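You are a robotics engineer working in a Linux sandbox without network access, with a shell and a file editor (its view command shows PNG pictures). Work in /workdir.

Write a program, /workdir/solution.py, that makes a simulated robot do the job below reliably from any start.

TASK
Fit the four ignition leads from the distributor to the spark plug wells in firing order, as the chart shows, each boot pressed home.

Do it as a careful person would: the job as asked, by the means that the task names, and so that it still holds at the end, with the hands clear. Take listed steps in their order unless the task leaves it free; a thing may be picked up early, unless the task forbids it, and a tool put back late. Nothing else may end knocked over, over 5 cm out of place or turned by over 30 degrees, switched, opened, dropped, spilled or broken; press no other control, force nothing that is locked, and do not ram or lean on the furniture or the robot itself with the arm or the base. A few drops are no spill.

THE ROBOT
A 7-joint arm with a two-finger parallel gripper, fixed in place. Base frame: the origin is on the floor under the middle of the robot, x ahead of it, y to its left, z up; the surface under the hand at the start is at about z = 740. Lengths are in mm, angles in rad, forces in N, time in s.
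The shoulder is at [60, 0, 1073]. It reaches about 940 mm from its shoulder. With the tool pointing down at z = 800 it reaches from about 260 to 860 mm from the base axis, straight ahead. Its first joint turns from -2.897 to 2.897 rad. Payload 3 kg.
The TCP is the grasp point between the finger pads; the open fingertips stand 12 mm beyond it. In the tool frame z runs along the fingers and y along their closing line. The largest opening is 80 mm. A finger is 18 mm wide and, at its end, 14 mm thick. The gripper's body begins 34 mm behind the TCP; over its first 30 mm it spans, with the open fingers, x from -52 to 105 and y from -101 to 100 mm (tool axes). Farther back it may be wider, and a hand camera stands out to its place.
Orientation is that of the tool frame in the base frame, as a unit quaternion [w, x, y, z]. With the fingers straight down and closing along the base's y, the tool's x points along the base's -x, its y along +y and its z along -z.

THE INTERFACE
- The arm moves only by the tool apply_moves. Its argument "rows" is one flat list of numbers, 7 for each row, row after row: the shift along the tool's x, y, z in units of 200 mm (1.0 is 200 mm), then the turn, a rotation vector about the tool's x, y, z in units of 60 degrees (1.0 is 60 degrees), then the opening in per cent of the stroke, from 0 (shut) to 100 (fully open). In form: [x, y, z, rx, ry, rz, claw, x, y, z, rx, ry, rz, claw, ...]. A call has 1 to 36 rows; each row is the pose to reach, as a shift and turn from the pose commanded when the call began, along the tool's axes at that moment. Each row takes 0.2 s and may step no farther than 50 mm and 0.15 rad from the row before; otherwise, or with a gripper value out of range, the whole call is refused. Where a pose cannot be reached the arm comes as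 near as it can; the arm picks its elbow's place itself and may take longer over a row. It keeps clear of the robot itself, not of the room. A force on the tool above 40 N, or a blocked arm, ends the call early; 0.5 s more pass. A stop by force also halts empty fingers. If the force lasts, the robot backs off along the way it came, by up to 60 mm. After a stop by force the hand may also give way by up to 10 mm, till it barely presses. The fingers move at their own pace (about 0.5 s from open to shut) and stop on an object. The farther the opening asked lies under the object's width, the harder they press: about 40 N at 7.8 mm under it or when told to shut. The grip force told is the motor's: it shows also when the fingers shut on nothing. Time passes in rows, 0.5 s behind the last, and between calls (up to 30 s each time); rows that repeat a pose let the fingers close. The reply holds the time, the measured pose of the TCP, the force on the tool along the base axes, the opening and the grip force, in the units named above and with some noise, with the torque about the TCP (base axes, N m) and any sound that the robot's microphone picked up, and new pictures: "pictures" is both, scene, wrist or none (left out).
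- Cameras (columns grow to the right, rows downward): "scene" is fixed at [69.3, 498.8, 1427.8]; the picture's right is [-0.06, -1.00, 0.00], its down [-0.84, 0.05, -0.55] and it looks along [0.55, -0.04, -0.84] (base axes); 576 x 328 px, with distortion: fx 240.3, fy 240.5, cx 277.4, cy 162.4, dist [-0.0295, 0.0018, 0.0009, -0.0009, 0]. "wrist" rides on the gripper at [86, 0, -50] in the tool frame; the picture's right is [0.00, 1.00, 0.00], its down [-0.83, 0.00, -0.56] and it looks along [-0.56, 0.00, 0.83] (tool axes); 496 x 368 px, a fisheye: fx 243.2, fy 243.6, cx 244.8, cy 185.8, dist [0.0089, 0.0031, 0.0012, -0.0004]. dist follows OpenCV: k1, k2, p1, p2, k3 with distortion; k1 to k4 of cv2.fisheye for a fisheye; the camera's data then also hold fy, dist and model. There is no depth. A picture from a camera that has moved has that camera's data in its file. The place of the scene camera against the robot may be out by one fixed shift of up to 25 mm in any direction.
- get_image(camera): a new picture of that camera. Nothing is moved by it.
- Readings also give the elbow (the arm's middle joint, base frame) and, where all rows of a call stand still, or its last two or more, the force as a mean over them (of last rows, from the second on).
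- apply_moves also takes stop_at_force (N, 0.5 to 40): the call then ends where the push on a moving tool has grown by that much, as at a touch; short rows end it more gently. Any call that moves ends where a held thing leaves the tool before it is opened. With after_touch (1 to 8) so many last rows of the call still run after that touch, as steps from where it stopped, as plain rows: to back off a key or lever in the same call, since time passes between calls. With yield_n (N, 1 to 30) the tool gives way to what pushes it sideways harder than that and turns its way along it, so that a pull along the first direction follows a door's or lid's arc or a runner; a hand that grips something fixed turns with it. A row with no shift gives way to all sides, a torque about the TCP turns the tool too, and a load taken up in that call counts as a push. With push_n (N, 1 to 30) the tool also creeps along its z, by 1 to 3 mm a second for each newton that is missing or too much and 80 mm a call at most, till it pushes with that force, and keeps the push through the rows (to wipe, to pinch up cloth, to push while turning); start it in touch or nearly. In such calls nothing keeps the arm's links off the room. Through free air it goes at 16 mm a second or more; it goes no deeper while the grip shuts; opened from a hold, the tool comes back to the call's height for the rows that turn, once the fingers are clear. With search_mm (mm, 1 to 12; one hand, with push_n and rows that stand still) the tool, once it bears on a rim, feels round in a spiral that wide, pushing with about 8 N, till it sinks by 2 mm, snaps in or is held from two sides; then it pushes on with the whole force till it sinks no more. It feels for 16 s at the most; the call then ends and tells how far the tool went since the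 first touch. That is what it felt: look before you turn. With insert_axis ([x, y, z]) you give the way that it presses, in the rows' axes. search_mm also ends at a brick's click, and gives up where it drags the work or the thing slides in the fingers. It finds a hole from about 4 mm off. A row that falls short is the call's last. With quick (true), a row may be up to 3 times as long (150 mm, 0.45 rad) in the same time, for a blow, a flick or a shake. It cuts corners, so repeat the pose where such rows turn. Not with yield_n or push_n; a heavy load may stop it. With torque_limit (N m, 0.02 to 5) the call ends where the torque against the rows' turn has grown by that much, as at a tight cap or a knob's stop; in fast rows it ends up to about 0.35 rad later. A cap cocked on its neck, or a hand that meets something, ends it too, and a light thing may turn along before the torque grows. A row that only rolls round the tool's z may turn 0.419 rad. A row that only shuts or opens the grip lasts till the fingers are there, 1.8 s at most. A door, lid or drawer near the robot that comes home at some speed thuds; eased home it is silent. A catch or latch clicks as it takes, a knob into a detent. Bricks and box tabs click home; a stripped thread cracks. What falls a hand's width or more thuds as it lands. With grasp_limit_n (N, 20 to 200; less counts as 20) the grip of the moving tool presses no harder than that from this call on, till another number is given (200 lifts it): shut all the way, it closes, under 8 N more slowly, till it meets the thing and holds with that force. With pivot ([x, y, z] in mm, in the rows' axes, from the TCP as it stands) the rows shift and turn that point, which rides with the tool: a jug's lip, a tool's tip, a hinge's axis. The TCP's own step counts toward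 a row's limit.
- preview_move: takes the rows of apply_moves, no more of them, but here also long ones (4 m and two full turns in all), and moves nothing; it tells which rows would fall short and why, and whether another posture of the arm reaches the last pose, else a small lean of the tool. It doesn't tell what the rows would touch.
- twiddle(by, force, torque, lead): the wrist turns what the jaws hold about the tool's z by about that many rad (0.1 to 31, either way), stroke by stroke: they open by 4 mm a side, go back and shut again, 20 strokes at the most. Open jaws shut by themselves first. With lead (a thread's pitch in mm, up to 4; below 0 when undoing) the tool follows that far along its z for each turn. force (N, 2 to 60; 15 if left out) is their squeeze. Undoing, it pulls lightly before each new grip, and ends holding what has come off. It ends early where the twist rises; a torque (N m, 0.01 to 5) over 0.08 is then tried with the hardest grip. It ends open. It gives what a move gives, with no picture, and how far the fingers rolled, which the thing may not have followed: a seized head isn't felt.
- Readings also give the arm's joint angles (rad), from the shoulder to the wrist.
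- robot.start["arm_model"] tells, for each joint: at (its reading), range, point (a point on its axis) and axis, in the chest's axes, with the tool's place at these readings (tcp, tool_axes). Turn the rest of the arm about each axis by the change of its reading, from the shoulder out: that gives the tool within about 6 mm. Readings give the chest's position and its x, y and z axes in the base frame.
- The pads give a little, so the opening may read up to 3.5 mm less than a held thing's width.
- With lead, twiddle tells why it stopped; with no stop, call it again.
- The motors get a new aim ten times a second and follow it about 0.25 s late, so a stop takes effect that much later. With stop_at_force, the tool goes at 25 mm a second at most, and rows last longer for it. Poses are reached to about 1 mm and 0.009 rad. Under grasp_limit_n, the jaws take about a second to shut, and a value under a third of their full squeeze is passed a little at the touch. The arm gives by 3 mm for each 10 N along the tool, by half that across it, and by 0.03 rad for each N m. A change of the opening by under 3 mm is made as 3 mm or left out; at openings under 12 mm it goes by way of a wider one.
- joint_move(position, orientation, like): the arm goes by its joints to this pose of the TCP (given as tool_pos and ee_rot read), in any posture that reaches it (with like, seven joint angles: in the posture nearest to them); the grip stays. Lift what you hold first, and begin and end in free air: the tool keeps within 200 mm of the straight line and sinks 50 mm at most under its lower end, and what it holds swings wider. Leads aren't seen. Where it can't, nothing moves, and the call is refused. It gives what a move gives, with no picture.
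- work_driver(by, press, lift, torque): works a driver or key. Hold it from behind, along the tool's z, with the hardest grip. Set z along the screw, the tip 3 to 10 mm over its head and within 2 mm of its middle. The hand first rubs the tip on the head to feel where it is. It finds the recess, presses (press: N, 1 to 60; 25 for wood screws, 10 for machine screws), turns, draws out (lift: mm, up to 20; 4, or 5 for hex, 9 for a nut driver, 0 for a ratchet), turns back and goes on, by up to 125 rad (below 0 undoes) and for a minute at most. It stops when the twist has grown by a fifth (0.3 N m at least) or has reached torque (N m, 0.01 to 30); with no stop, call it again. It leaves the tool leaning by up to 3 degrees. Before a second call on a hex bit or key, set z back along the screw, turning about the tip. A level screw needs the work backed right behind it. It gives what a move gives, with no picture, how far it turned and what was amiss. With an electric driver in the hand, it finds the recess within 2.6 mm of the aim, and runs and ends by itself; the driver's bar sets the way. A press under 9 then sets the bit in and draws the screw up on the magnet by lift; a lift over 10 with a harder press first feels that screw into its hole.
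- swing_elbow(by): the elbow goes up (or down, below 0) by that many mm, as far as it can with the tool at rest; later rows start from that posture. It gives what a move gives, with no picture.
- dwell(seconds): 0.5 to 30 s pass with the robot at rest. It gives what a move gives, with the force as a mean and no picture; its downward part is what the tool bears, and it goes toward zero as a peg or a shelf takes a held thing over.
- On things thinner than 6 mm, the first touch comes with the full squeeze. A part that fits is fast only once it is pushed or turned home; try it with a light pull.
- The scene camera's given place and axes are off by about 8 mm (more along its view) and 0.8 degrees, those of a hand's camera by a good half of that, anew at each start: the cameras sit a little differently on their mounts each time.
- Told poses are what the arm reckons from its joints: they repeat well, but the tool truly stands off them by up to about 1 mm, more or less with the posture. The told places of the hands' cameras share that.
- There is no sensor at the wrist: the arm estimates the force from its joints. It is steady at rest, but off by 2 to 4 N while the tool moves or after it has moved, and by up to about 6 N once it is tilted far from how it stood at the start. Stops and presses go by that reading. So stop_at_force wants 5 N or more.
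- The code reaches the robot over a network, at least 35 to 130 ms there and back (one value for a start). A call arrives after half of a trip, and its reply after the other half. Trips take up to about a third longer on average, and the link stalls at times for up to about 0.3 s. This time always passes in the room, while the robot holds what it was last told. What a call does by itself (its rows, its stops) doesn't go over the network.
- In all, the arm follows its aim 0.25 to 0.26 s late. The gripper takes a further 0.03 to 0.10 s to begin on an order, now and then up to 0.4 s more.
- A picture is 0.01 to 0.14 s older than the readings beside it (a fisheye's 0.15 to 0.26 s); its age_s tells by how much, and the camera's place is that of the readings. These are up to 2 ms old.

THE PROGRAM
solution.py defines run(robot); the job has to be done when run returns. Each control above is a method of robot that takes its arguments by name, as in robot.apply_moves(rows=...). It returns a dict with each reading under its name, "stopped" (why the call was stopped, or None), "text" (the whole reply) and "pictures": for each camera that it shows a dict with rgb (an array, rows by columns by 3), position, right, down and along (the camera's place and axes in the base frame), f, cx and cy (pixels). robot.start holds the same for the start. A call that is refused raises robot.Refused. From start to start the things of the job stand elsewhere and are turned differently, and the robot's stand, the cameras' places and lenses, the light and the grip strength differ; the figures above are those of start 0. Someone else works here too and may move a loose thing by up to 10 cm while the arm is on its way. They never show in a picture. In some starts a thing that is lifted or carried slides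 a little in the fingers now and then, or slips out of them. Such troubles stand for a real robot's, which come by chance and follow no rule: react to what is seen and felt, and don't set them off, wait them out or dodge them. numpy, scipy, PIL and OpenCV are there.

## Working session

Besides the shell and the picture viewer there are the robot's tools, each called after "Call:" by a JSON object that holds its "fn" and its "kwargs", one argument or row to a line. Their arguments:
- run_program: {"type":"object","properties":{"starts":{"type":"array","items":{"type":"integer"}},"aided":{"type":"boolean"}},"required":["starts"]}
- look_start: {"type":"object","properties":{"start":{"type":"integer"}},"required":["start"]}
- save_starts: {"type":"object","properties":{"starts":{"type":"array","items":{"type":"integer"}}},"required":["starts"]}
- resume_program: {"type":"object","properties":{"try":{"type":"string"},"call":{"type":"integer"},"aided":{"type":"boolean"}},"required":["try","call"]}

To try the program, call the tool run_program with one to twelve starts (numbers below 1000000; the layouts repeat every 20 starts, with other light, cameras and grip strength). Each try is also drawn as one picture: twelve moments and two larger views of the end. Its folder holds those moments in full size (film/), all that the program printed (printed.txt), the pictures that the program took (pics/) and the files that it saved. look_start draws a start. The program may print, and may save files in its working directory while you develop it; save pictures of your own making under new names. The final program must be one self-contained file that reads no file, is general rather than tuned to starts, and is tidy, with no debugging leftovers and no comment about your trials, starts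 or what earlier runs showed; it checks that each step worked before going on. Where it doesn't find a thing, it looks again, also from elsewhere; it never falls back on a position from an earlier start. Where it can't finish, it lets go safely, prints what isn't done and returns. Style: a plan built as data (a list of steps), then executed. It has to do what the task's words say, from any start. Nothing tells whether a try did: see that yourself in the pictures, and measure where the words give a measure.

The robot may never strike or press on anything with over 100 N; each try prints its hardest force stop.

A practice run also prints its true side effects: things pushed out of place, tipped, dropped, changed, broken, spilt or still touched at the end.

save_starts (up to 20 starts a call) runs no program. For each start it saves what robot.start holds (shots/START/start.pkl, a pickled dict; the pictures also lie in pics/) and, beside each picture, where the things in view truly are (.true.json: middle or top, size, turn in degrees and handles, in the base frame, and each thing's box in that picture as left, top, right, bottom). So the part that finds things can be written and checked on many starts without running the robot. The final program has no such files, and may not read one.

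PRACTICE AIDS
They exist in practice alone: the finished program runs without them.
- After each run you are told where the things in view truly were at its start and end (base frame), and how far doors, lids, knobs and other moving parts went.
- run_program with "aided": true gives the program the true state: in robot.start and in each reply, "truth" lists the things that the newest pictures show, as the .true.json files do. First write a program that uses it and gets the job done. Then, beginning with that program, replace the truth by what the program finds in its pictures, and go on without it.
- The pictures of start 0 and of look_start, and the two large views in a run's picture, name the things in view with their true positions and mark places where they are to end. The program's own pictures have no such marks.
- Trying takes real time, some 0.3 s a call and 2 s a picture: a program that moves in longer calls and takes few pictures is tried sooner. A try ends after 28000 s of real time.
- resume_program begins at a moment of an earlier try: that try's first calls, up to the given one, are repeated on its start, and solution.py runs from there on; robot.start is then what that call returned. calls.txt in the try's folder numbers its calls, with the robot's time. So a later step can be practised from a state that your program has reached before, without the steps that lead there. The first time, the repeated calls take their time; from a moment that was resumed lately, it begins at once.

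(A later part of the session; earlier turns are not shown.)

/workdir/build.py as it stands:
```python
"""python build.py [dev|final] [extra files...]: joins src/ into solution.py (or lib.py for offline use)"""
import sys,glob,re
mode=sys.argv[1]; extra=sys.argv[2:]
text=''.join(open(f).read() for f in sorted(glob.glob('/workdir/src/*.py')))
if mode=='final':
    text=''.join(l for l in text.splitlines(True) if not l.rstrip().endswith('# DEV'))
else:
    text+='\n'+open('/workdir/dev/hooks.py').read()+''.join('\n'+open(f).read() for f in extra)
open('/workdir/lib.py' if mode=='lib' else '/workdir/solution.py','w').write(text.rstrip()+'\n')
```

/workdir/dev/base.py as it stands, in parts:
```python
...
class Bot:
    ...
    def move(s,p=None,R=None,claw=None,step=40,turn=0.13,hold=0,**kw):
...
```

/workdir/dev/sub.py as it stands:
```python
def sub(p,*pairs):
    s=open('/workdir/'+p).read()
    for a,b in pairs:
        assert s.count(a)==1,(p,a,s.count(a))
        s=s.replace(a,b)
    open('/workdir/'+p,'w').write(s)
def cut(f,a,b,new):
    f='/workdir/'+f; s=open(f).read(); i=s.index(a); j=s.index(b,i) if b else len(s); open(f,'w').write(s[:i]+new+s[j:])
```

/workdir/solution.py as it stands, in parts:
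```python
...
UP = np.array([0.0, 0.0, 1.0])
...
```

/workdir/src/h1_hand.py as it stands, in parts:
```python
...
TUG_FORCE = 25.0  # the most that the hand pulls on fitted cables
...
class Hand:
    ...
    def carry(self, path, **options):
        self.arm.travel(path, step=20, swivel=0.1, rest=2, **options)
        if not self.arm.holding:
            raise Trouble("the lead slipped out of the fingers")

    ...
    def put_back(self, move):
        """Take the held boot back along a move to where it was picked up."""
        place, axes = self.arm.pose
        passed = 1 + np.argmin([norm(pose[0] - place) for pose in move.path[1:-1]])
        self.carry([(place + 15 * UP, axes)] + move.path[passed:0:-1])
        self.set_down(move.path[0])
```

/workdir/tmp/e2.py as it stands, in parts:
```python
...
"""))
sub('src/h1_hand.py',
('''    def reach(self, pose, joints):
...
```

```bash
cd /workdir && cat src/a_head.py src/e_room.py src/g_plan.py | cut -c1-125 | head -760
```

```text
"""Fit four ignition leads between the distributor and the spark plug wells.

Lengths are in mm and angles in rad, in the robot's base frame unless a name says otherwise.
The engine frame has its origin on the valve cover midway between the wells; u runs from
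well 1 to well 4 and v toward the distributor.
"""
from collections import Counter
from collections.abc import Callable
from contextlib import suppress
from dataclasses import dataclass, field, replace
from functools import cached_property, partial
from itertools import permutations, product

import cv2
import numpy as np
from scipy import ndimage
from scipy.optimize import least_squares
from scipy.spatial import cKDTree
from scipy.spatial.transform import Rotation

DEG = np.pi / 180
UP = np.array([0.0, 0.0, 1.0])

TABLE_Z = 740.0
TABLE_COLOUR = np.array([86.0, 100.0, 77.0])
COVER_HEIGHT = 70.0
WELLS = np.array([[u, 0.0, 0.0] for u in (-123, -41, 41, 123)])
TOWERS = np.array([[20, 98, 26.4], [-20, 98, 26.4], [-20, 138, 26.4], [20, 138, 26.4]])  # clockwise
CHART_LEAN = 28 * DEG
CHART_TOWERS = np.array([[26, 148], [-26, 148], [-26, 200], [26, 200]])  # across and up its face, clockwise


class Trouble(Exception):
    """A step did not work."""


# ---------------------------------------------------------------- geometry

def unit(v):
    v = np.asarray(v, float)
    return v / np.maximum(np.linalg.norm(v, axis=-1, keepdims=True), 1e-12)


def norm(v):
    return np.linalg.norm(v, axis=-1)


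def wrap(angle):
    return (angle + np.pi) % (2 * np.pi) - np.pi


def level(azimuth):
    """The level unit vector with this azimuth."""
    return np.stack([np.cos(azimuth), np.sin(azimuth), np.zeros_like(azimuth)], -1)


def azimuth_of(v):
    return np.arctan2(v[..., 1], v[..., 0])


def turn(rotvec):
    return Rotation.from_rotvec(rotvec).as_matrix()


def rotvec_of(matrix):
    return Rotation.from_matrix(matrix).as_rotvec()


def swing(a, b):
    """The rotation vector of the shortest turn that takes direction a to direction b."""
    axis = np.cross(a, b)
    return unit(axis) * np.arctan2(norm(axis), np.sum(a * b, -1))[..., None]


def across(axis):
    """Two unit vectors at right angles to this axis and to each other."""
    first = unit(np.cross(axis, np.where(np.abs(axis[..., 2:]) < 0.9, UP, [1.0, 0, 0])))
    return first, np.cross(axis, first)


def lean(heading, tilt):
    """Tool axes with the fingers tilted from straight down toward the heading, the camera behind."""
    z = np.sin(tilt) * level(heading) - np.cos(tilt) * UP
    x = -np.cos(tilt) * level(heading) - np.sin(tilt) * UP
    return np.stack([x, np.cross(z, x), z], -1)


def at_height(place, height):
    return np.append(place[:2], height)


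def no_lower(place, height):
    return at_height(place, max(place[2], height))


def unzipped(pairs):
    """A list of poses as an array of places and one of axes."""
    return tuple(np.array(part) for part in zip(*pairs))


def stacked(paths):
    return unzipped(map(unzipped, paths))


def lattice(*ticks):
    """All combinations of these coordinates, one in each row."""
    return np.stack(np.meshgrid(*ticks, indexing="ij"), -1).reshape(-1, len(ticks)).astype(float)


def span(low, high, step):
    return np.linspace(low, high, int(round((high - low) / step)) + 1)


def ramp(x, zero, one):
    return np.clip((x - zero) / (one - zero), 0, 1)


def shortfall(value, wanted):
    return np.maximum(wanted - value, 0)


def excess(value, allowed):
    return np.maximum(value - allowed, 0)


# ---------------------------------------------------------------- room for the hand

CAMERA_PLACE = np.array([86.0, 0.0, -50.0])
CAMERA_SIGHT = unit([-0.56, 0.0, 0.83])


def balls(radius, *ticks):
    centres = lattice(*ticks)
    return np.column_stack([centres, np.full(len(centres), float(radius))])


def hand_balls(opening):
    """Balls (x, y, z, radius in the tool frame) that fill the fingers, and those that fill the rest."""
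    sides = np.array([-1, 1])
    gap = opening / 2
    fingers = [balls(4, (-5.5, 5.5), np.outer(sides, [gap + 4, gap + 10]).ravel(), (-3, 8.5)),
               balls(6, (-4, 4), sides * (gap + 15), [-12]),
               balls(6, (-4.5, 4.5), sides * (gap + 21), [-25]),
               balls(10, [0], sides * (gap + 14), [-21])]
    body = [balls(12, (-10, 10), span(-92, 92, 23), [-45]),
            balls(27, [0], span(-78, 78, 26), (-62, -90)),
            balls(10, (-30, -44), (-10, 10), (-58, -82)),
            balls(25, [98], [0], [-67]),
            balls(16, [68], [0], [-84]), balls(16, [44], [0], [-96]),
            balls(48, [0], [0], (-135, -170)), balls(72, [0], [0], (-215, -260))]
    return np.concatenate(fingers), np.concatenate(body)


def post_distance(points, top, radius):
    """The distance to an upright cylinder that ends at this top."""
    side, above = norm(points[..., :2] - top[:2]) - radius, points[..., 2] - top[2]
    return np.hypot(np.maximum(side, 0), np.maximum(above, 0)) + np.minimum(np.maximum(side, above), 0)


class Room:
    """What the hand must not strike: table, engine and chart, and what it should not brush: the leads."""

    def __init__(self):
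        self.engine = self.sockets = self.chart = self.chart_half_width = self.off_table = None
        self.seats = {}  # (a lead's number, kind) -> the boot as it sits when home
        self.fitted = {}  # number -> the lead, once one of its boots is in its seat
        self.loose = []
        self.missed = []  # the latest poses, for taking or seating a boot, that came to nothing

    def place(self, engine, chart=None):
        """Note where the engine stands; until the chart is found, all the room behind the engine counts as taken."""
        self.engine = engine
        self.chart = chart or Frame(engine.world([0, 165, -COVER_HEIGHT]), engine.azimuth)
        self.chart_half_width = 212.0 if chart else 330.0

    @property
    def leads(self):
        return [*self.fitted.values(), *self.loose]

    def is_home(self, number, kind):
        return number in self.fitted and self.fitted[number].boots.get(kind) is self.seats[number, kind]

    def is_entered(self, number, kind):
        boot, mouth = self.fitted[number].boots.get(kind), self.seats[number, kind].shoulder
        return boot is not None and norm((boot.tip - mouth)[:2]) < 3 and boot.tip[2] < mouth[2] - 1.5

    def burial(self, lead):
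        """How much a loose lead lies under others; below 0 for one that lies on the engine."""
        under = sum(lead.lies_under(other) for other in self.loose if other is not lead)
        return 60 * under - max(lead.line[:, 2].max() - self.table - 15, 0)

    def misgivings(self, places, axes):
        """A price for those poses that are like one that came to nothing."""
        return sum((norm(places - place) < 25) * (15 + 30 * (axes[..., 2] @ tried[:, 2] > 0.8))
                   for place, tried in self.missed)

    @property
    def table(self):
        return self.engine.origin[2] - COVER_HEIGHT

    def map_table(self, sight):
        """Note the places round the engine where the green table top does not show."""
        ticks = span(-720, 720, 16), span(-400, 400, 16)
        places = self.engine.world(lattice(*ticks, [-COVER_HEIGHT]))
        top = (sight.vote("green", places, 0.05) > 0.4) | (self.engine_distance(places) < 40)
        top = ndimage.binary_closing(top.reshape(len(ticks[0]), -1), iterations=3)
        self.off_table = places[~ndimage.binary_fill_holes(top).ravel()]

    def table_margin(self, points):
        return cKDTree(self.off_table[:, :2]).query(points[..., :2])[0]

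    def engine_distance(self, points):
        local = self.engine.local(points)
        return np.min([box_distance(local, (-159, -46, -80), (159, 46, 0)),
                       box_distance(local, (-164, -54, -80), (164, 51, -22)),
                       box_distance(local, (-186, -73, -80), (186, 172, -58)),
                       box_distance(local, (-52, 98, -80), (0, 138, -12)),
                       post_distance(local, np.array([0, 118, 10]), 42),
                       post_distance(np.abs(local - [0, 118, -80]), np.array([20, 20, 107]), 11)], 0)

    def chart_distance(self, points):
        u, v, z = np.moveaxis(self.chart.local(points), -1, 0)
        face = z * np.sin(CHART_LEAN) - v * np.cos(CHART_LEAN)
        return np.max([face, np.abs(u) - self.chart_half_width, z - 270, v - 210], 0) - 6

    def solid_distance(self, points):
        return np.min([points[..., 2] - self.table, self.engine_distance(points), self.chart_distance(points)], 0)

    def body_gap(self, places, axes):
        """The gap between the hand's body and anything solid, at each of these poses."""
        return clearance(self.solid_distance, places, axes, hand_balls(0)[1])

    def boot_distance(self, but=None):
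        """Tells the distance to the boots and to the roots of their cables, which yield only a few mm."""
        boots = [boot for lead in self.leads for boot in lead.boots.values() if boot is not but]
        roots = [np.column_stack([boot.at(span(-60, -40, 5)), np.full(5, -4)]) for boot in boots]
        return ball_distance([boot.balls() for boot in boots] + roots)

    def cable_distance(self, but=None):
        return ball_distance([lead.cable_balls() for lead in self.leads if lead is not but])

    def any_distance(self):
        parts = self.solid_distance, self.boot_distance(), self.cable_distance()
        return lambda points: np.min([distance(points) for distance in parts], 0)


def ball_distance(groups):
    """A function that gives the distance from points to the nearest of these balls, up to about 120 mm."""
    spheres = np.concatenate(groups + [np.zeros((1, 4))])
    tree, radii = cKDTree(spheres[:, :3]), np.append(spheres[:, 3], 0)

    def distance(points):
        gaps, nearest = tree.query(points, distance_upper_bound=120)
        return np.minimum(gaps, 120) - radii[nearest]

    return distance


def carried(places, axes, points):
    """Tool-frame points at each of many poses."""
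    return places[:, None] + points[:, :3] @ axes.transpose(0, 2, 1)


def clearance(distance, places, axes, parts):
    """The least gap between these balls and what the distance function describes, at each pose."""
    return (distance(carried(places, axes, parts)) - parts[:, 3]).min(1)


# ---------------------------------------------------------------- planning moves

HIGH = 375.0  # a height of the TCP over the table that clears the chart and the fitted leads
LANE = 560.0  # and one at which a carried lead clears them, too
GRIP_BACK = 19.0  # the fingers take a boot this far behind its shoulder
APPROACH = 60.0  # how far the open hand comes in on the table
SHORT_APPROACH = 32.0  # and among the arched cables
LEAST_PLAY = 7.0  # the open jaws are at least this much wider than what they take
WELL_ANGLES = (40, 45, -70, -80)  # between fingers and boot: holds that suit both the table and the wells
LIFT_ANGLES = (90, -90, 70, -70, 55, 110, -110, -125, -140)
LIFT_STEPS = (3, 9, 15, 19)  # from either end of a cable's line: where a lead may be lifted by its cable
STANDING_ANGLES = {50: 0, 40: 3, 60: 2, 30: 30, -40: 25, -50: 15, -60: 10, -75: 10}  # and their prices


def held_boot(kind, angle, offset):
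    """A boot in the tool frame: at an angle to the fingers, its axis this far toward their tips."""
    axis = np.array([np.sin(angle), 0, np.cos(angle)])
    return Boot(kind, GRIP_BACK * axis - offset * hand_side(axis), axis)


def holds_at(kind, angles):
    offsets = (4, 10) if kind is CABLE else (2, 7.3)
    return [held_boot(kind, angle * DEG, offset) for angle, offset in product(angles, offsets)]


def standing_holds(kind):
    """The holds for a boot that stands, each with its price."""
    return {held: price for angle, price in STANDING_ANGLES.items() for held in holds_at(kind, [angle])}


def hand_side(axis):
    """The direction, in the tool frame, from a held boot's axis to the hand."""
    return np.sign(axis[0]) * unit([axis[2], 0, -axis[0]])


def way_out(held):
    """The direction, in the tool frame, in which the open hand leaves a boot."""
    return unit(hand_side(held.axis) - UP)


def loop_side(held, side):
    """The direction, in the tool frame, from a held plug boot to its lead's other boot."""
    return side * np.sign(held.axis[0]) * np.array([0, 1, 0])


def hang_of(held, side):
    """Where, in the tool frame, a lead's other boot hangs beside a plug boot that is held upright."""
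    return 47 * loop_side(held, side) - 3 * hand_side(held.axis)


def poses_round(held, boot, step):
    """Tool poses all round a boot's axis in which it would sit in the hand as held does."""
    first, second = across(boot.axis)
    rolls = np.arange(0, 360, step)[:, None] * DEG
    closing = np.cos(rolls) * first + np.sin(rolls) * second
    outer = np.stack(np.broadcast_arrays(boot.axis, closing, np.cross(boot.axis, closing)), -1)
    axes = outer @ np.array([held.axis, [0, 1, 0], np.cross(held.axis, [0, 1, 0])])
    return boot.shoulder - axes @ held.shoulder, axes


def aligned(axes, held, boot):
    """The tool pose, turned least from these axes, that puts the held boot where this boot is."""
    axes = turn(swing(axes @ held.axis, boot.axis)) @ axes
    return boot.shoulder - axes @ held.shoulder, axes


def swept(distance, places, axes, parts, way):
    """The clearance at these poses and at three more along a way from each."""
    return np.array([clearance(distance, places + share * way, axes, parts) for share in (0, 0.25, 0.6, 1)])


@dataclass
class Option:
    """One way to hold a boot at one end of a move."""
    held: Boot
    pose: tuple
    cost: float
    opening: float = 0

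    def drawn_back(self, distance):
        """The pose with the open hand so far off the boot."""
        return self.pose[0] + distance * self.pose[1] @ way_out(self.held), self.pose[1]

    @property
    def hover(self):
        """The pose with the boot's tip just over its seat."""
        return self.pose[0] + UP * (self.held.kind.tip_length + 8), self.pose[1]

    def is_like(self, other):
        (place, axes), (other_place, other_axes) = self.pose, other.pose
        return self.held is other.held and np.sum(axes * other_axes) > 2.95 and norm(place - other_place) < 40


@dataclass
class Pairing:
    """Both ends of a move, and how far the boot goes round its lead's seated boot between them."""
    grasp: Option
    seating: Option
    sweep: float
    cost: float

    def is_like(self, other):
        return self.grasp.is_like(other.grasp) and self.seating.is_like(other.seating)


@dataclass
class Move:
    """A planned path of the hand with a boot, the open hand's way in to its start, and the posture to begin in."""
    held: Boot
    path: list
    cost: float
    way_in: list = field(default_factory=list)
    opening: float = 0
    joints: np.ndarray = None
    landing: np.ndarray = None  # where the lead's free boot comes to stand

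    @property
    def poses(self):
< truncated lines 387-529 >
...m.engine.world(local)
        apart = norm((spots - seat.shoulder)[:, :2])
        column = spots[:, None] + span(30, 180, 30)[:, None] * UP
        others = ball_distance([boot.balls() for key, boot in room.seats.items() if room.is_home(*key)])
        cost = (shortfall(apart, 51) + excess(apart, 56) + 2.5 * shortfall(others(spots + 20 * UP), 28.5)
                + 0.15 * shortfall(room.cable_distance(but=lead)(column), 20).sum(1) + 0.1 * np.abs(local[:, 1])
                + 0.3 * shortfall(norm(local[:, None] - WELLS).min(1), 14) + 0.6 * excess(np.abs(local[:, 1]), 16))
        return spots[cost < cost.min() + 25], cost[cost < cost.min() + 25]

    def landings(self, number, holds, lead):
        """Ways to seat a lead's plug boot, each with a place for the other boot, which hangs beside it.

        The nearer that side is to the lead's tower, the less the cable is twisted in the end.
        The fingers need room there when they come back for it.
        A boot that huddles against the plug boot can only be taken from its own side.
        """
        seat, tower = (self.room.seats[number, kind] for kind in (PLUG, PIN))
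        spots, costs = self.standing_places(seat, lead)
        approaches = self.seatings(seat, holds_at(PLUG, [50]))
        sides, side_costs = unzipped([(azimuth_of(-way.pose[1][:, 2]), way.cost) for way in approaches] or [(0, 0)])
        neighbours, options = self.room.boot_distance(), []
        for seating in self.seatings(seat, holds):
            held, axes = seating.held, seating.pose[1]
            hang, toward_hand = axes @ hang_of(held, lead.side), axes @ hand_side(held.axis)
            beside, huddled = azimuth_of(hang), azimuth_of(hang - 35 * toward_hand)
            cost = (costs + 30 * excess(np.abs(wrap(azimuth_of(spots - seat.shoulder) - beside)), 0.05)
                    + shortfall(neighbours(spots + 20 * (toward_hand + UP)), 36)
                    + 6 * abs(wrap(azimuth_of(tower.shoulder - seat.shoulder) - beside))
                    + lead.huddling * np.min(side_costs + 60 * excess(np.abs(wrap(sides - huddled)), 0.2)))
            options.append((replace(seating, cost=seating.cost + cost.min()), spots[cost.argmin()]))
        return sorted(options, key=lambda pair: pair[0].cost)

    def deliveries(self, number, holds, lead, up=UP):
        """Moves that bring a lifted plug boot to its well, and set its other boot down beside it on the way.

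        The lead is given as it lay, and up as the side it was taken from. A bent one is tilted to hang as usual.
        """
        moves = []
        for seating, spot in self.landings(number, holds, lead):
            held, axes = seating.held, seating.pose[1]
            if sum(move.held is held for move in moves) >= 30:
                continue
            usual, toward_hand = unit(0.3 * loop_side(held, lead.side) - held.axis), hand_side(held.axis)
            tilt = swing(lead.bulk(up) @ [held.axis, np.cross(held.axis, toward_hand), toward_hand], usual)
            for share, tilted_early, price in ((1, False, 0), (1, True, 6), (0.5, False, 15)):
                tilted = axes @ turn(share * tilt)
                over = spot - axes @ hang_of(held, lead.side) - tilted @ held.tip
                before = over + 45 * axes @ toward_hand
                descent = at_height(before, self.room.table + HIGH), before + 150 * UP, over + 90 * UP, over + 12 * UP
                start, down = self.in_lane((before, axes))
                path = self.through((start, tilted if tilted_early else down),
                                    *((place, tilted) for place in descent), seating.hover)
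                moves.append(Move(held, path + [seating.pose], seating.cost + price, landing=spot))
        return self.workable(moves)

    def well_holds(self, number, lead):
        """The holds in which a loose lead's plug boot can go into this well, each with its price."""
        moves = self.deliveries(number, holds_at(PLUG, WELL_ANGLES), lead) if PLUG in lead.boots else []
        return {move.held: move.cost - moves[0].cost + 8 * (move.held.axis[0] < 0) for move in reversed(moves)}

    def liftings(self, lead, well_holds):
        """Moves that lift a loose lead, the best first: in a hold for the well or, at a price, in any other."""
        moves = self.pickups(lead, lead.boots[PLUG], well_holds) if well_holds else []
        for boot in [*lead.boots.values(), *lead.cable_pieces(LIFT_STEPS, 1), *lead.cable_pieces(LIFT_STEPS, -1)]:
            price = {PLUG: 35, PIN: 50, CABLE: 80}[boot.kind]
            if all(move.cost > price + 10 for move in moves):
                holds = {held: price + 5 * abs(held.axis[2]) for held in holds_at(boot.kind, LIFT_ANGLES)}
                moves += self.pickups(lead, boot, holds)
        return cheapest_first(moves)

    def tethered_paths(self, pairing, anchor, upright):
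        """Ways of a boot round its anchor and over the other leads to its seat, each with a price."""
        grasp, seating, sweep = pairing.grasp, pairing.seating, pairing.sweep
        (start, start_axes), (end, end_axes) = grasp.pose, seating.pose
        others = [lead for lead in self.room.leads if anchor not in lead.boots.values()]
        top = 55 + max([end[2]] + [lead.line[:, 2].max() for lead in others])
        first, chord = ((place - anchor.tail) * [1, 1, 0] for place in (start, end))
        tether = 180 if grasp.held.kind is CABLE else 275
        for detour, beyond in product((0, 70, -70), (0, 45)):
            via = 0.7 * chord + detour * unit(np.cross(UP, chord))
            angles = azimuth_of(first) + span(0.25, 0.75, 0.25) * (sweep + wrap(azimuth_of(via) - azimuth_of(chord)))
            last = chord + beyond * end_axes @ hand_side(grasp.held.axis)
            track = np.array([first, *max(norm(first), 60) * level(angles), via, last])
            slack = 0.855 * np.sqrt(np.maximum(tether ** 2 - norm(track) ** 2, 73 ** 2))
            places = anchor.tail + track + np.minimum(slack, top - anchor.tail[2])[:, None] * UP
            legs = norm(np.diff(track, axis=0)) / 100 + np.abs(wrap(np.diff(azimuth_of(track))))
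            arc = self.kinematics.arc(grasp.pose, seating.pose, np.append(0, legs.cumsum()) / legs.sum())
            turns = [turn(upright * swing(axes[:, 2], -UP)) @ axes for _, axes in arc]
            way = self.through(grasp.pose, (start + 40 * UP, start_axes), *zip(places, turns),
                               (seating.hover[0] + 20 * UP, end_axes), seating.hover)
            yield way + [seating.pose], (abs(detour) + beyond) / 25 + 2 * upright

    def winding(self, options, anchor):
        """For each option: the wrist's heading, and how far round from straight ahead the cable's fixed end lies."""
        places, axes = unzipped([option.pose for option in options])
        bearing, _, _, heading = self.kinematics.polar(places, axes).T[:4]
        facing = bearing + heading + np.pi * (options[0].held.axis[0] < 0)
        return facing, wrap(azimuth_of(anchor.tail - places) - facing)

    def pairings(self, grasps, seatings, anchor):
        """The best pairings, each unlike the others, of these grasps and seatings in one hold.

        It costs more where the cable has to go round the hand or is left twisted.
        """
        (facing, aside), (end_facing, end_aside) = self.winding(grasps, anchor), self.winding(seatings, anchor)
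        sweep = wrap((end_facing + end_aside)[None] - (facing + aside)[:, None])
        sweep = np.array([sweep, sweep - 2 * np.pi * np.sign(sweep)])
        spin = end_facing[None] - facing[:, None]
        cost = (np.add.outer([option.cost for option in grasps], [option.cost for option in seatings])
                + 25 * (excess(np.abs(aside), 1.7)[:, None] + excess(np.abs(aside[:, None] + sweep - spin), 1.5))
                + 25 * excess(np.abs(wrap(spin / 2 - sweep)), 1.5) + 4 * np.abs(spin) + 2 * np.abs(sweep))
        chosen = []
        for pairing in cheapest_first(Pairing(grasps[i], seatings[j], sweep[way, i, j], cost[way, i, j])
                                      for way, i, j in np.argwhere(cost < cost.min() + 40)):
            if len(chosen) < 10 and not any(map(pairing.is_like, chosen)):
                chosen.append(pairing)
        return chosen

    def transfers(self, lead, boot, seat, anchor):
        """Moves that take a boot to its seat while the lead's other boot, the anchor, is seated."""
        holds = standing_holds(boot.kind)
        grasps = self.grasps(lead, boot, holds)
        seatings = self.seatings(seat, {grasp.held: None for grasp in grasps}, lead, boot)
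        note("   options", len(grasps), min([g.cost for g in grasps] + [999]), len(seatings), min([g.cost for g in seatings] 
        pairings = []
        for held in holds:
            starts, ends = ([option for option in options if option.held is held] for options in (grasps, seatings))
            if starts and ends:
                pairings += self.pairings(starts, ends, anchor)
        boots, cables = self.room.boot_distance(but=boot), self.room.cable_distance(but=lead)
        moves = []
        for pairing, upright in product(cheapest_first(pairings)[:60], (0, 1)):
            grasp, ways = pairing.grasp, []
            parts = np.concatenate([*hand_balls(2 * boot.kind.radius), grasp.held.balls()])
            way_in = self.way_down(grasp, 40 if upright else 130)
            for path, price in self.tethered_paths(pairing, anchor, upright):
                price += sum(weight * shortfall(clearance(distance, *unzipped(path[1:-1]), parts), 3).sum()
                             for distance, weight in ((boots, 3), (cables, 0.2)))
                ways.append(Move(grasp.held, path, pairing.cost + price, way_in, grasp.opening))
            moves += cheapest_first(ways)[:1]
        return self.workable(moves)

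    def rightings(self, lead, anchor, well):
        """Moves that lift a lead's free boot by its cable and stand it on the cover beside this well."""
        spots, costs = self.standing_places(well, lead)
        end, length = lead.line[-1], BOOT_BACK + other_kind(anchor.kind).tip_length
        spot = spots[np.argmin(costs + norm(spots - end) / 8 + np.abs(self.room.engine.local(spots)[:, 1]) / 2)]
        others, moves = self.room.cable_distance(but=lead), []
        for piece in lead.cable_pieces((1, 4, 7), -1):
            if others(piece.at(-GRIP_BACK)) > 8 and least_cost(moves) > 30:
                goal = Boot(CABLE, spot + (norm(piece.shoulder - end) + length) * UP, -UP)
                moves += [replace(move, landing=spot) for move in self.transfers(lead, piece, goal, anchor)]
        return cheapest_first(moves)

    def pressings(self, lead, boot, seat):
        """Moves that take a boot that stands in its seat's mouth and press it down."""
        grasps = cheapest_first(self.grasps(lead, boot, standing_holds(boot.kind)))[:60]
        return self.workable([Move(grasp.held, [grasp.pose, aligned(grasp.pose[1], grasp.held, seat)], grasp.cost,
                                   self.way_down(grasp, 60), grasp.opening) for grasp in grasps])

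    def route_gap(self, route):
        """The least gap between anything and the hand, its load or the forearm, on straight ways between postures."""
        joints = np.concatenate([np.linspace(start, goal, 4 + int(np.abs(goal - start).max() / 0.04))
                                 for start, goal in zip(route, route[1:])])
        places, axes, points, _ = self.kinematics.forward(joints)
        distance = self.room.any_distance()
        hand = np.concatenate(hand_balls(self.arm.opening))
        to_column = norm((carried(places, axes, hand) - self.kinematics.shoulder)[..., :2]) - hand[:, 3] - 110
        to_load = min(places[:, 2].min() - self.room.table - LANE + 130, 15 + distance(places - 250 * UP).min() / 4)
        return min(clearance(distance, places, axes, hand).min(), to_load if self.arm.holding else np.inf,
                   to_column.min(), distance(np.linspace(points[:, 3], points[:, 5], 5)).min() - 75,
                   norm(points[:, 3, :2] - self.kinematics.mast).min() - 90)

    def routes(self, goal):
        """Ways through free air to a posture, as lists of postures, the best first."""
        kinematics, start = self.kinematics, self.arm.joints
        ends = np.array([start, goal])
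        places, axes, _, _ = kinematics.forward(ends)
        bearing, reach, _, heading = kinematics.polar(places, axes).T[:4]
        above = kinematics.shoulder * [1, 1, 0] + np.clip(reach, 400, 660)[:, None] * level(bearing)
        above[:, 2] = np.maximum(places[:, 2], self.room.table + HIGH)
        raised = kinematics.solve(above, axes, ends)[0]
        down = lean(bearing + np.clip(heading, -1.6, 3.1), 0)
        plain = kinematics.postures(above[:, None] + 30 * UP, down[:, None], STANCES[:1])[0]
        routes = [[goal], [raised[1], goal], [raised[0], goal], [*raised, goal], [raised[0], *plain, raised[1], goal],
                  [raised[0], *kinematics.upright(ends), raised[1], goal]]
        way = kinematics.arc(*zip(above, axes), (0.25, 0.5, 0.75))
        between, error = kinematics.solve(*unzipped(way), np.linspace(*raised, 5)[1:-1])
        if kinematics.ease(between, error).min() > 0.05:
            routes.append([raised[0], *between, raised[1], goal])
        wanted = min(30, self.route_gap([start, start]) - 2, self.route_gap([goal, goal]) - 2)
        return sorted(routes, key=lambda route: shortfall(self.route_gap([start] + route), wanted) + 0.1 * len(route))

    def viewpoints(self, target, eye, axes=None):
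        """Poses, each with its posture, that show a target from as near to this eye point as may be."""
        bearing = azimuth_of(eye - self.kinematics.shoulder)
        angles = lattice(span(-100, 180, 20) * DEG, span(-50, 30, 10) * DEG) if axes is None else np.zeros((1, 2))
        axes = lean(bearing + angles[:, 0], angles[:, 1:]) if axes is None else axes[None]
        shifts = lattice((0, -50, -100, -160, -230, 60, 130), (0, 40, 90, 150, -50)) @ np.array([level(bearing), UP])
        eyes, axes = np.repeat(eye + shifts, len(axes), 0), np.tile(axes, (len(shifts), 1, 1))
        places = eyes - axes @ CAMERA_PLACE
        askew = np.arccos(np.clip(np.sum(unit(target - eyes) * (axes @ CAMERA_SIGHT), 1), -1, 1))
        cost = np.add.outer(norm(shifts) / 100, np.abs(angles + [0, 0.3]) @ [0.2, 0.2]).ravel() + 3 * askew ** 2
        cost += shortfall(clearance(self.room.any_distance(), places, axes, np.concatenate(hand_balls(80))), 25)
        cost += shortfall(norm((places - 150 * axes[..., 2] - self.kinematics.shoulder)[:, :2]), 290) / 20
        for batch in np.array_split(np.argsort(cost), 1 + len(cost) // 60):
            joints, ease = self.kinematics.postures(places[batch, None], axes[batch, None], STANCES[:3])
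            for index, posture in zip(batch[ease > 0.15], joints[ease > 0.15]):
                if cost[index] < 8:
                    yield (places[index], axes[index]), posture
```

```bash
cd /workdir && python - <<'E'
import sys
sys.path.insert(0,'/workdir/dev')
from sub import *
sub('src/h1_hand.py',("        self.carry([(place + 15 * UP, axes)] + move.path[passed:0:-1])\n","        self.carry([(place + 15 * UP, axes)] + move.path[passed:0:-1], stop_at_force=TUG_FORCE)\n"))
E
rm -rf tmp/src_036; cp -r src tmp/src_036; python build.py dev && python -c "import ast;ast.parse(open('solution.py').read())" && wc -l solution.py; cat dev/s.py | head -40; df -h /workdir | tail -1
```

```text
2399 solution.py
"""s.py RUN starts: one line per step attempt"""
import sys,re
for s in sys.argv[2:]:
    d=f'/workdir/runs/{sys.argv[1]}_start{s}/'; out=[]; tries=0
    for l in open(d+'notes.txt'):
        w=l.replace('[',' ').replace(']',' ').split()
        if not w: continue
        if w[0]=='try': tries+=1; continue
        if tries and w[0] not in('mv','pic'): out.append(f'd{tries}'); tries=0
        if w[0]=='STEP':
            name={'first':'1','second':'2','third':'3','fourth':'4'}.get(w[3],w[1]+' ')+(w[5][0].upper() if w[1]=='seat' else '')
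            if w[1] in('find','measure','read') and w[-2]=='0': continue
            out.append(('\n' if w[-2]=='0' and name[1]=='P' else '| ')+name+('' if w[-2]=='0' else '.'+w[-2])+'@'+w[-1].split('.')[0])
        elif w[0]=='move': out.append(f'c{float(w[2]):.0f}a{w[4]}')
        elif w[0]=='press': out.append(f'p{float(w[3]):.0f}')
        elif w[0]=='ready' and float(w[1])<0.6: out.append('ready'+w[1])
        elif w[0]=='TROUBLE': out.append('!'+' '.join(w[1:])[:60].replace('the ',''))
        elif w[0]=='refused' or w[0]=='preview': out.append(w[0][:4])
        elif w[0]=='free' : out.append('f'+(lambda m:'('+','.join(x.rstrip('.') for x in m.group(1).split())+')' if m and (abs(float(m.group(1).split()[1]))>36 or abs(float(m.group(1).split()[2]))>8) else '')(re.search(r'\[([-\d. ]+)\] (True|False)',l)))
        elif w[:2]==['NB','costs']: out+=[f'T{float(w[2]):.0f}/R{float(w[3]):.0f}']*(float(w[2])>90)
        elif w[0]=='NB': out.append(w[1].upper())
        elif w[0]=='truth' and sum(float(x)**2 for x in w[3:6])>9: out.append(f'{w[1]}err{sum(float(x)**2 for x in w[3:6])**.5:.0f}')
        elif w[0]=='mv':
            m=re.search(r'limit at (\d+)',l)
            if m: out.append('F'+m.group(1))
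            if 'HEARD' in l and w[-1]!='snap': out.append(w[-1].upper())
    print('==',s,open(d+'printed.txt').read().strip().split('\n')[-1][:80],' '.join(out))
/dev/vda        252G  4.1G   78G   6% /
```

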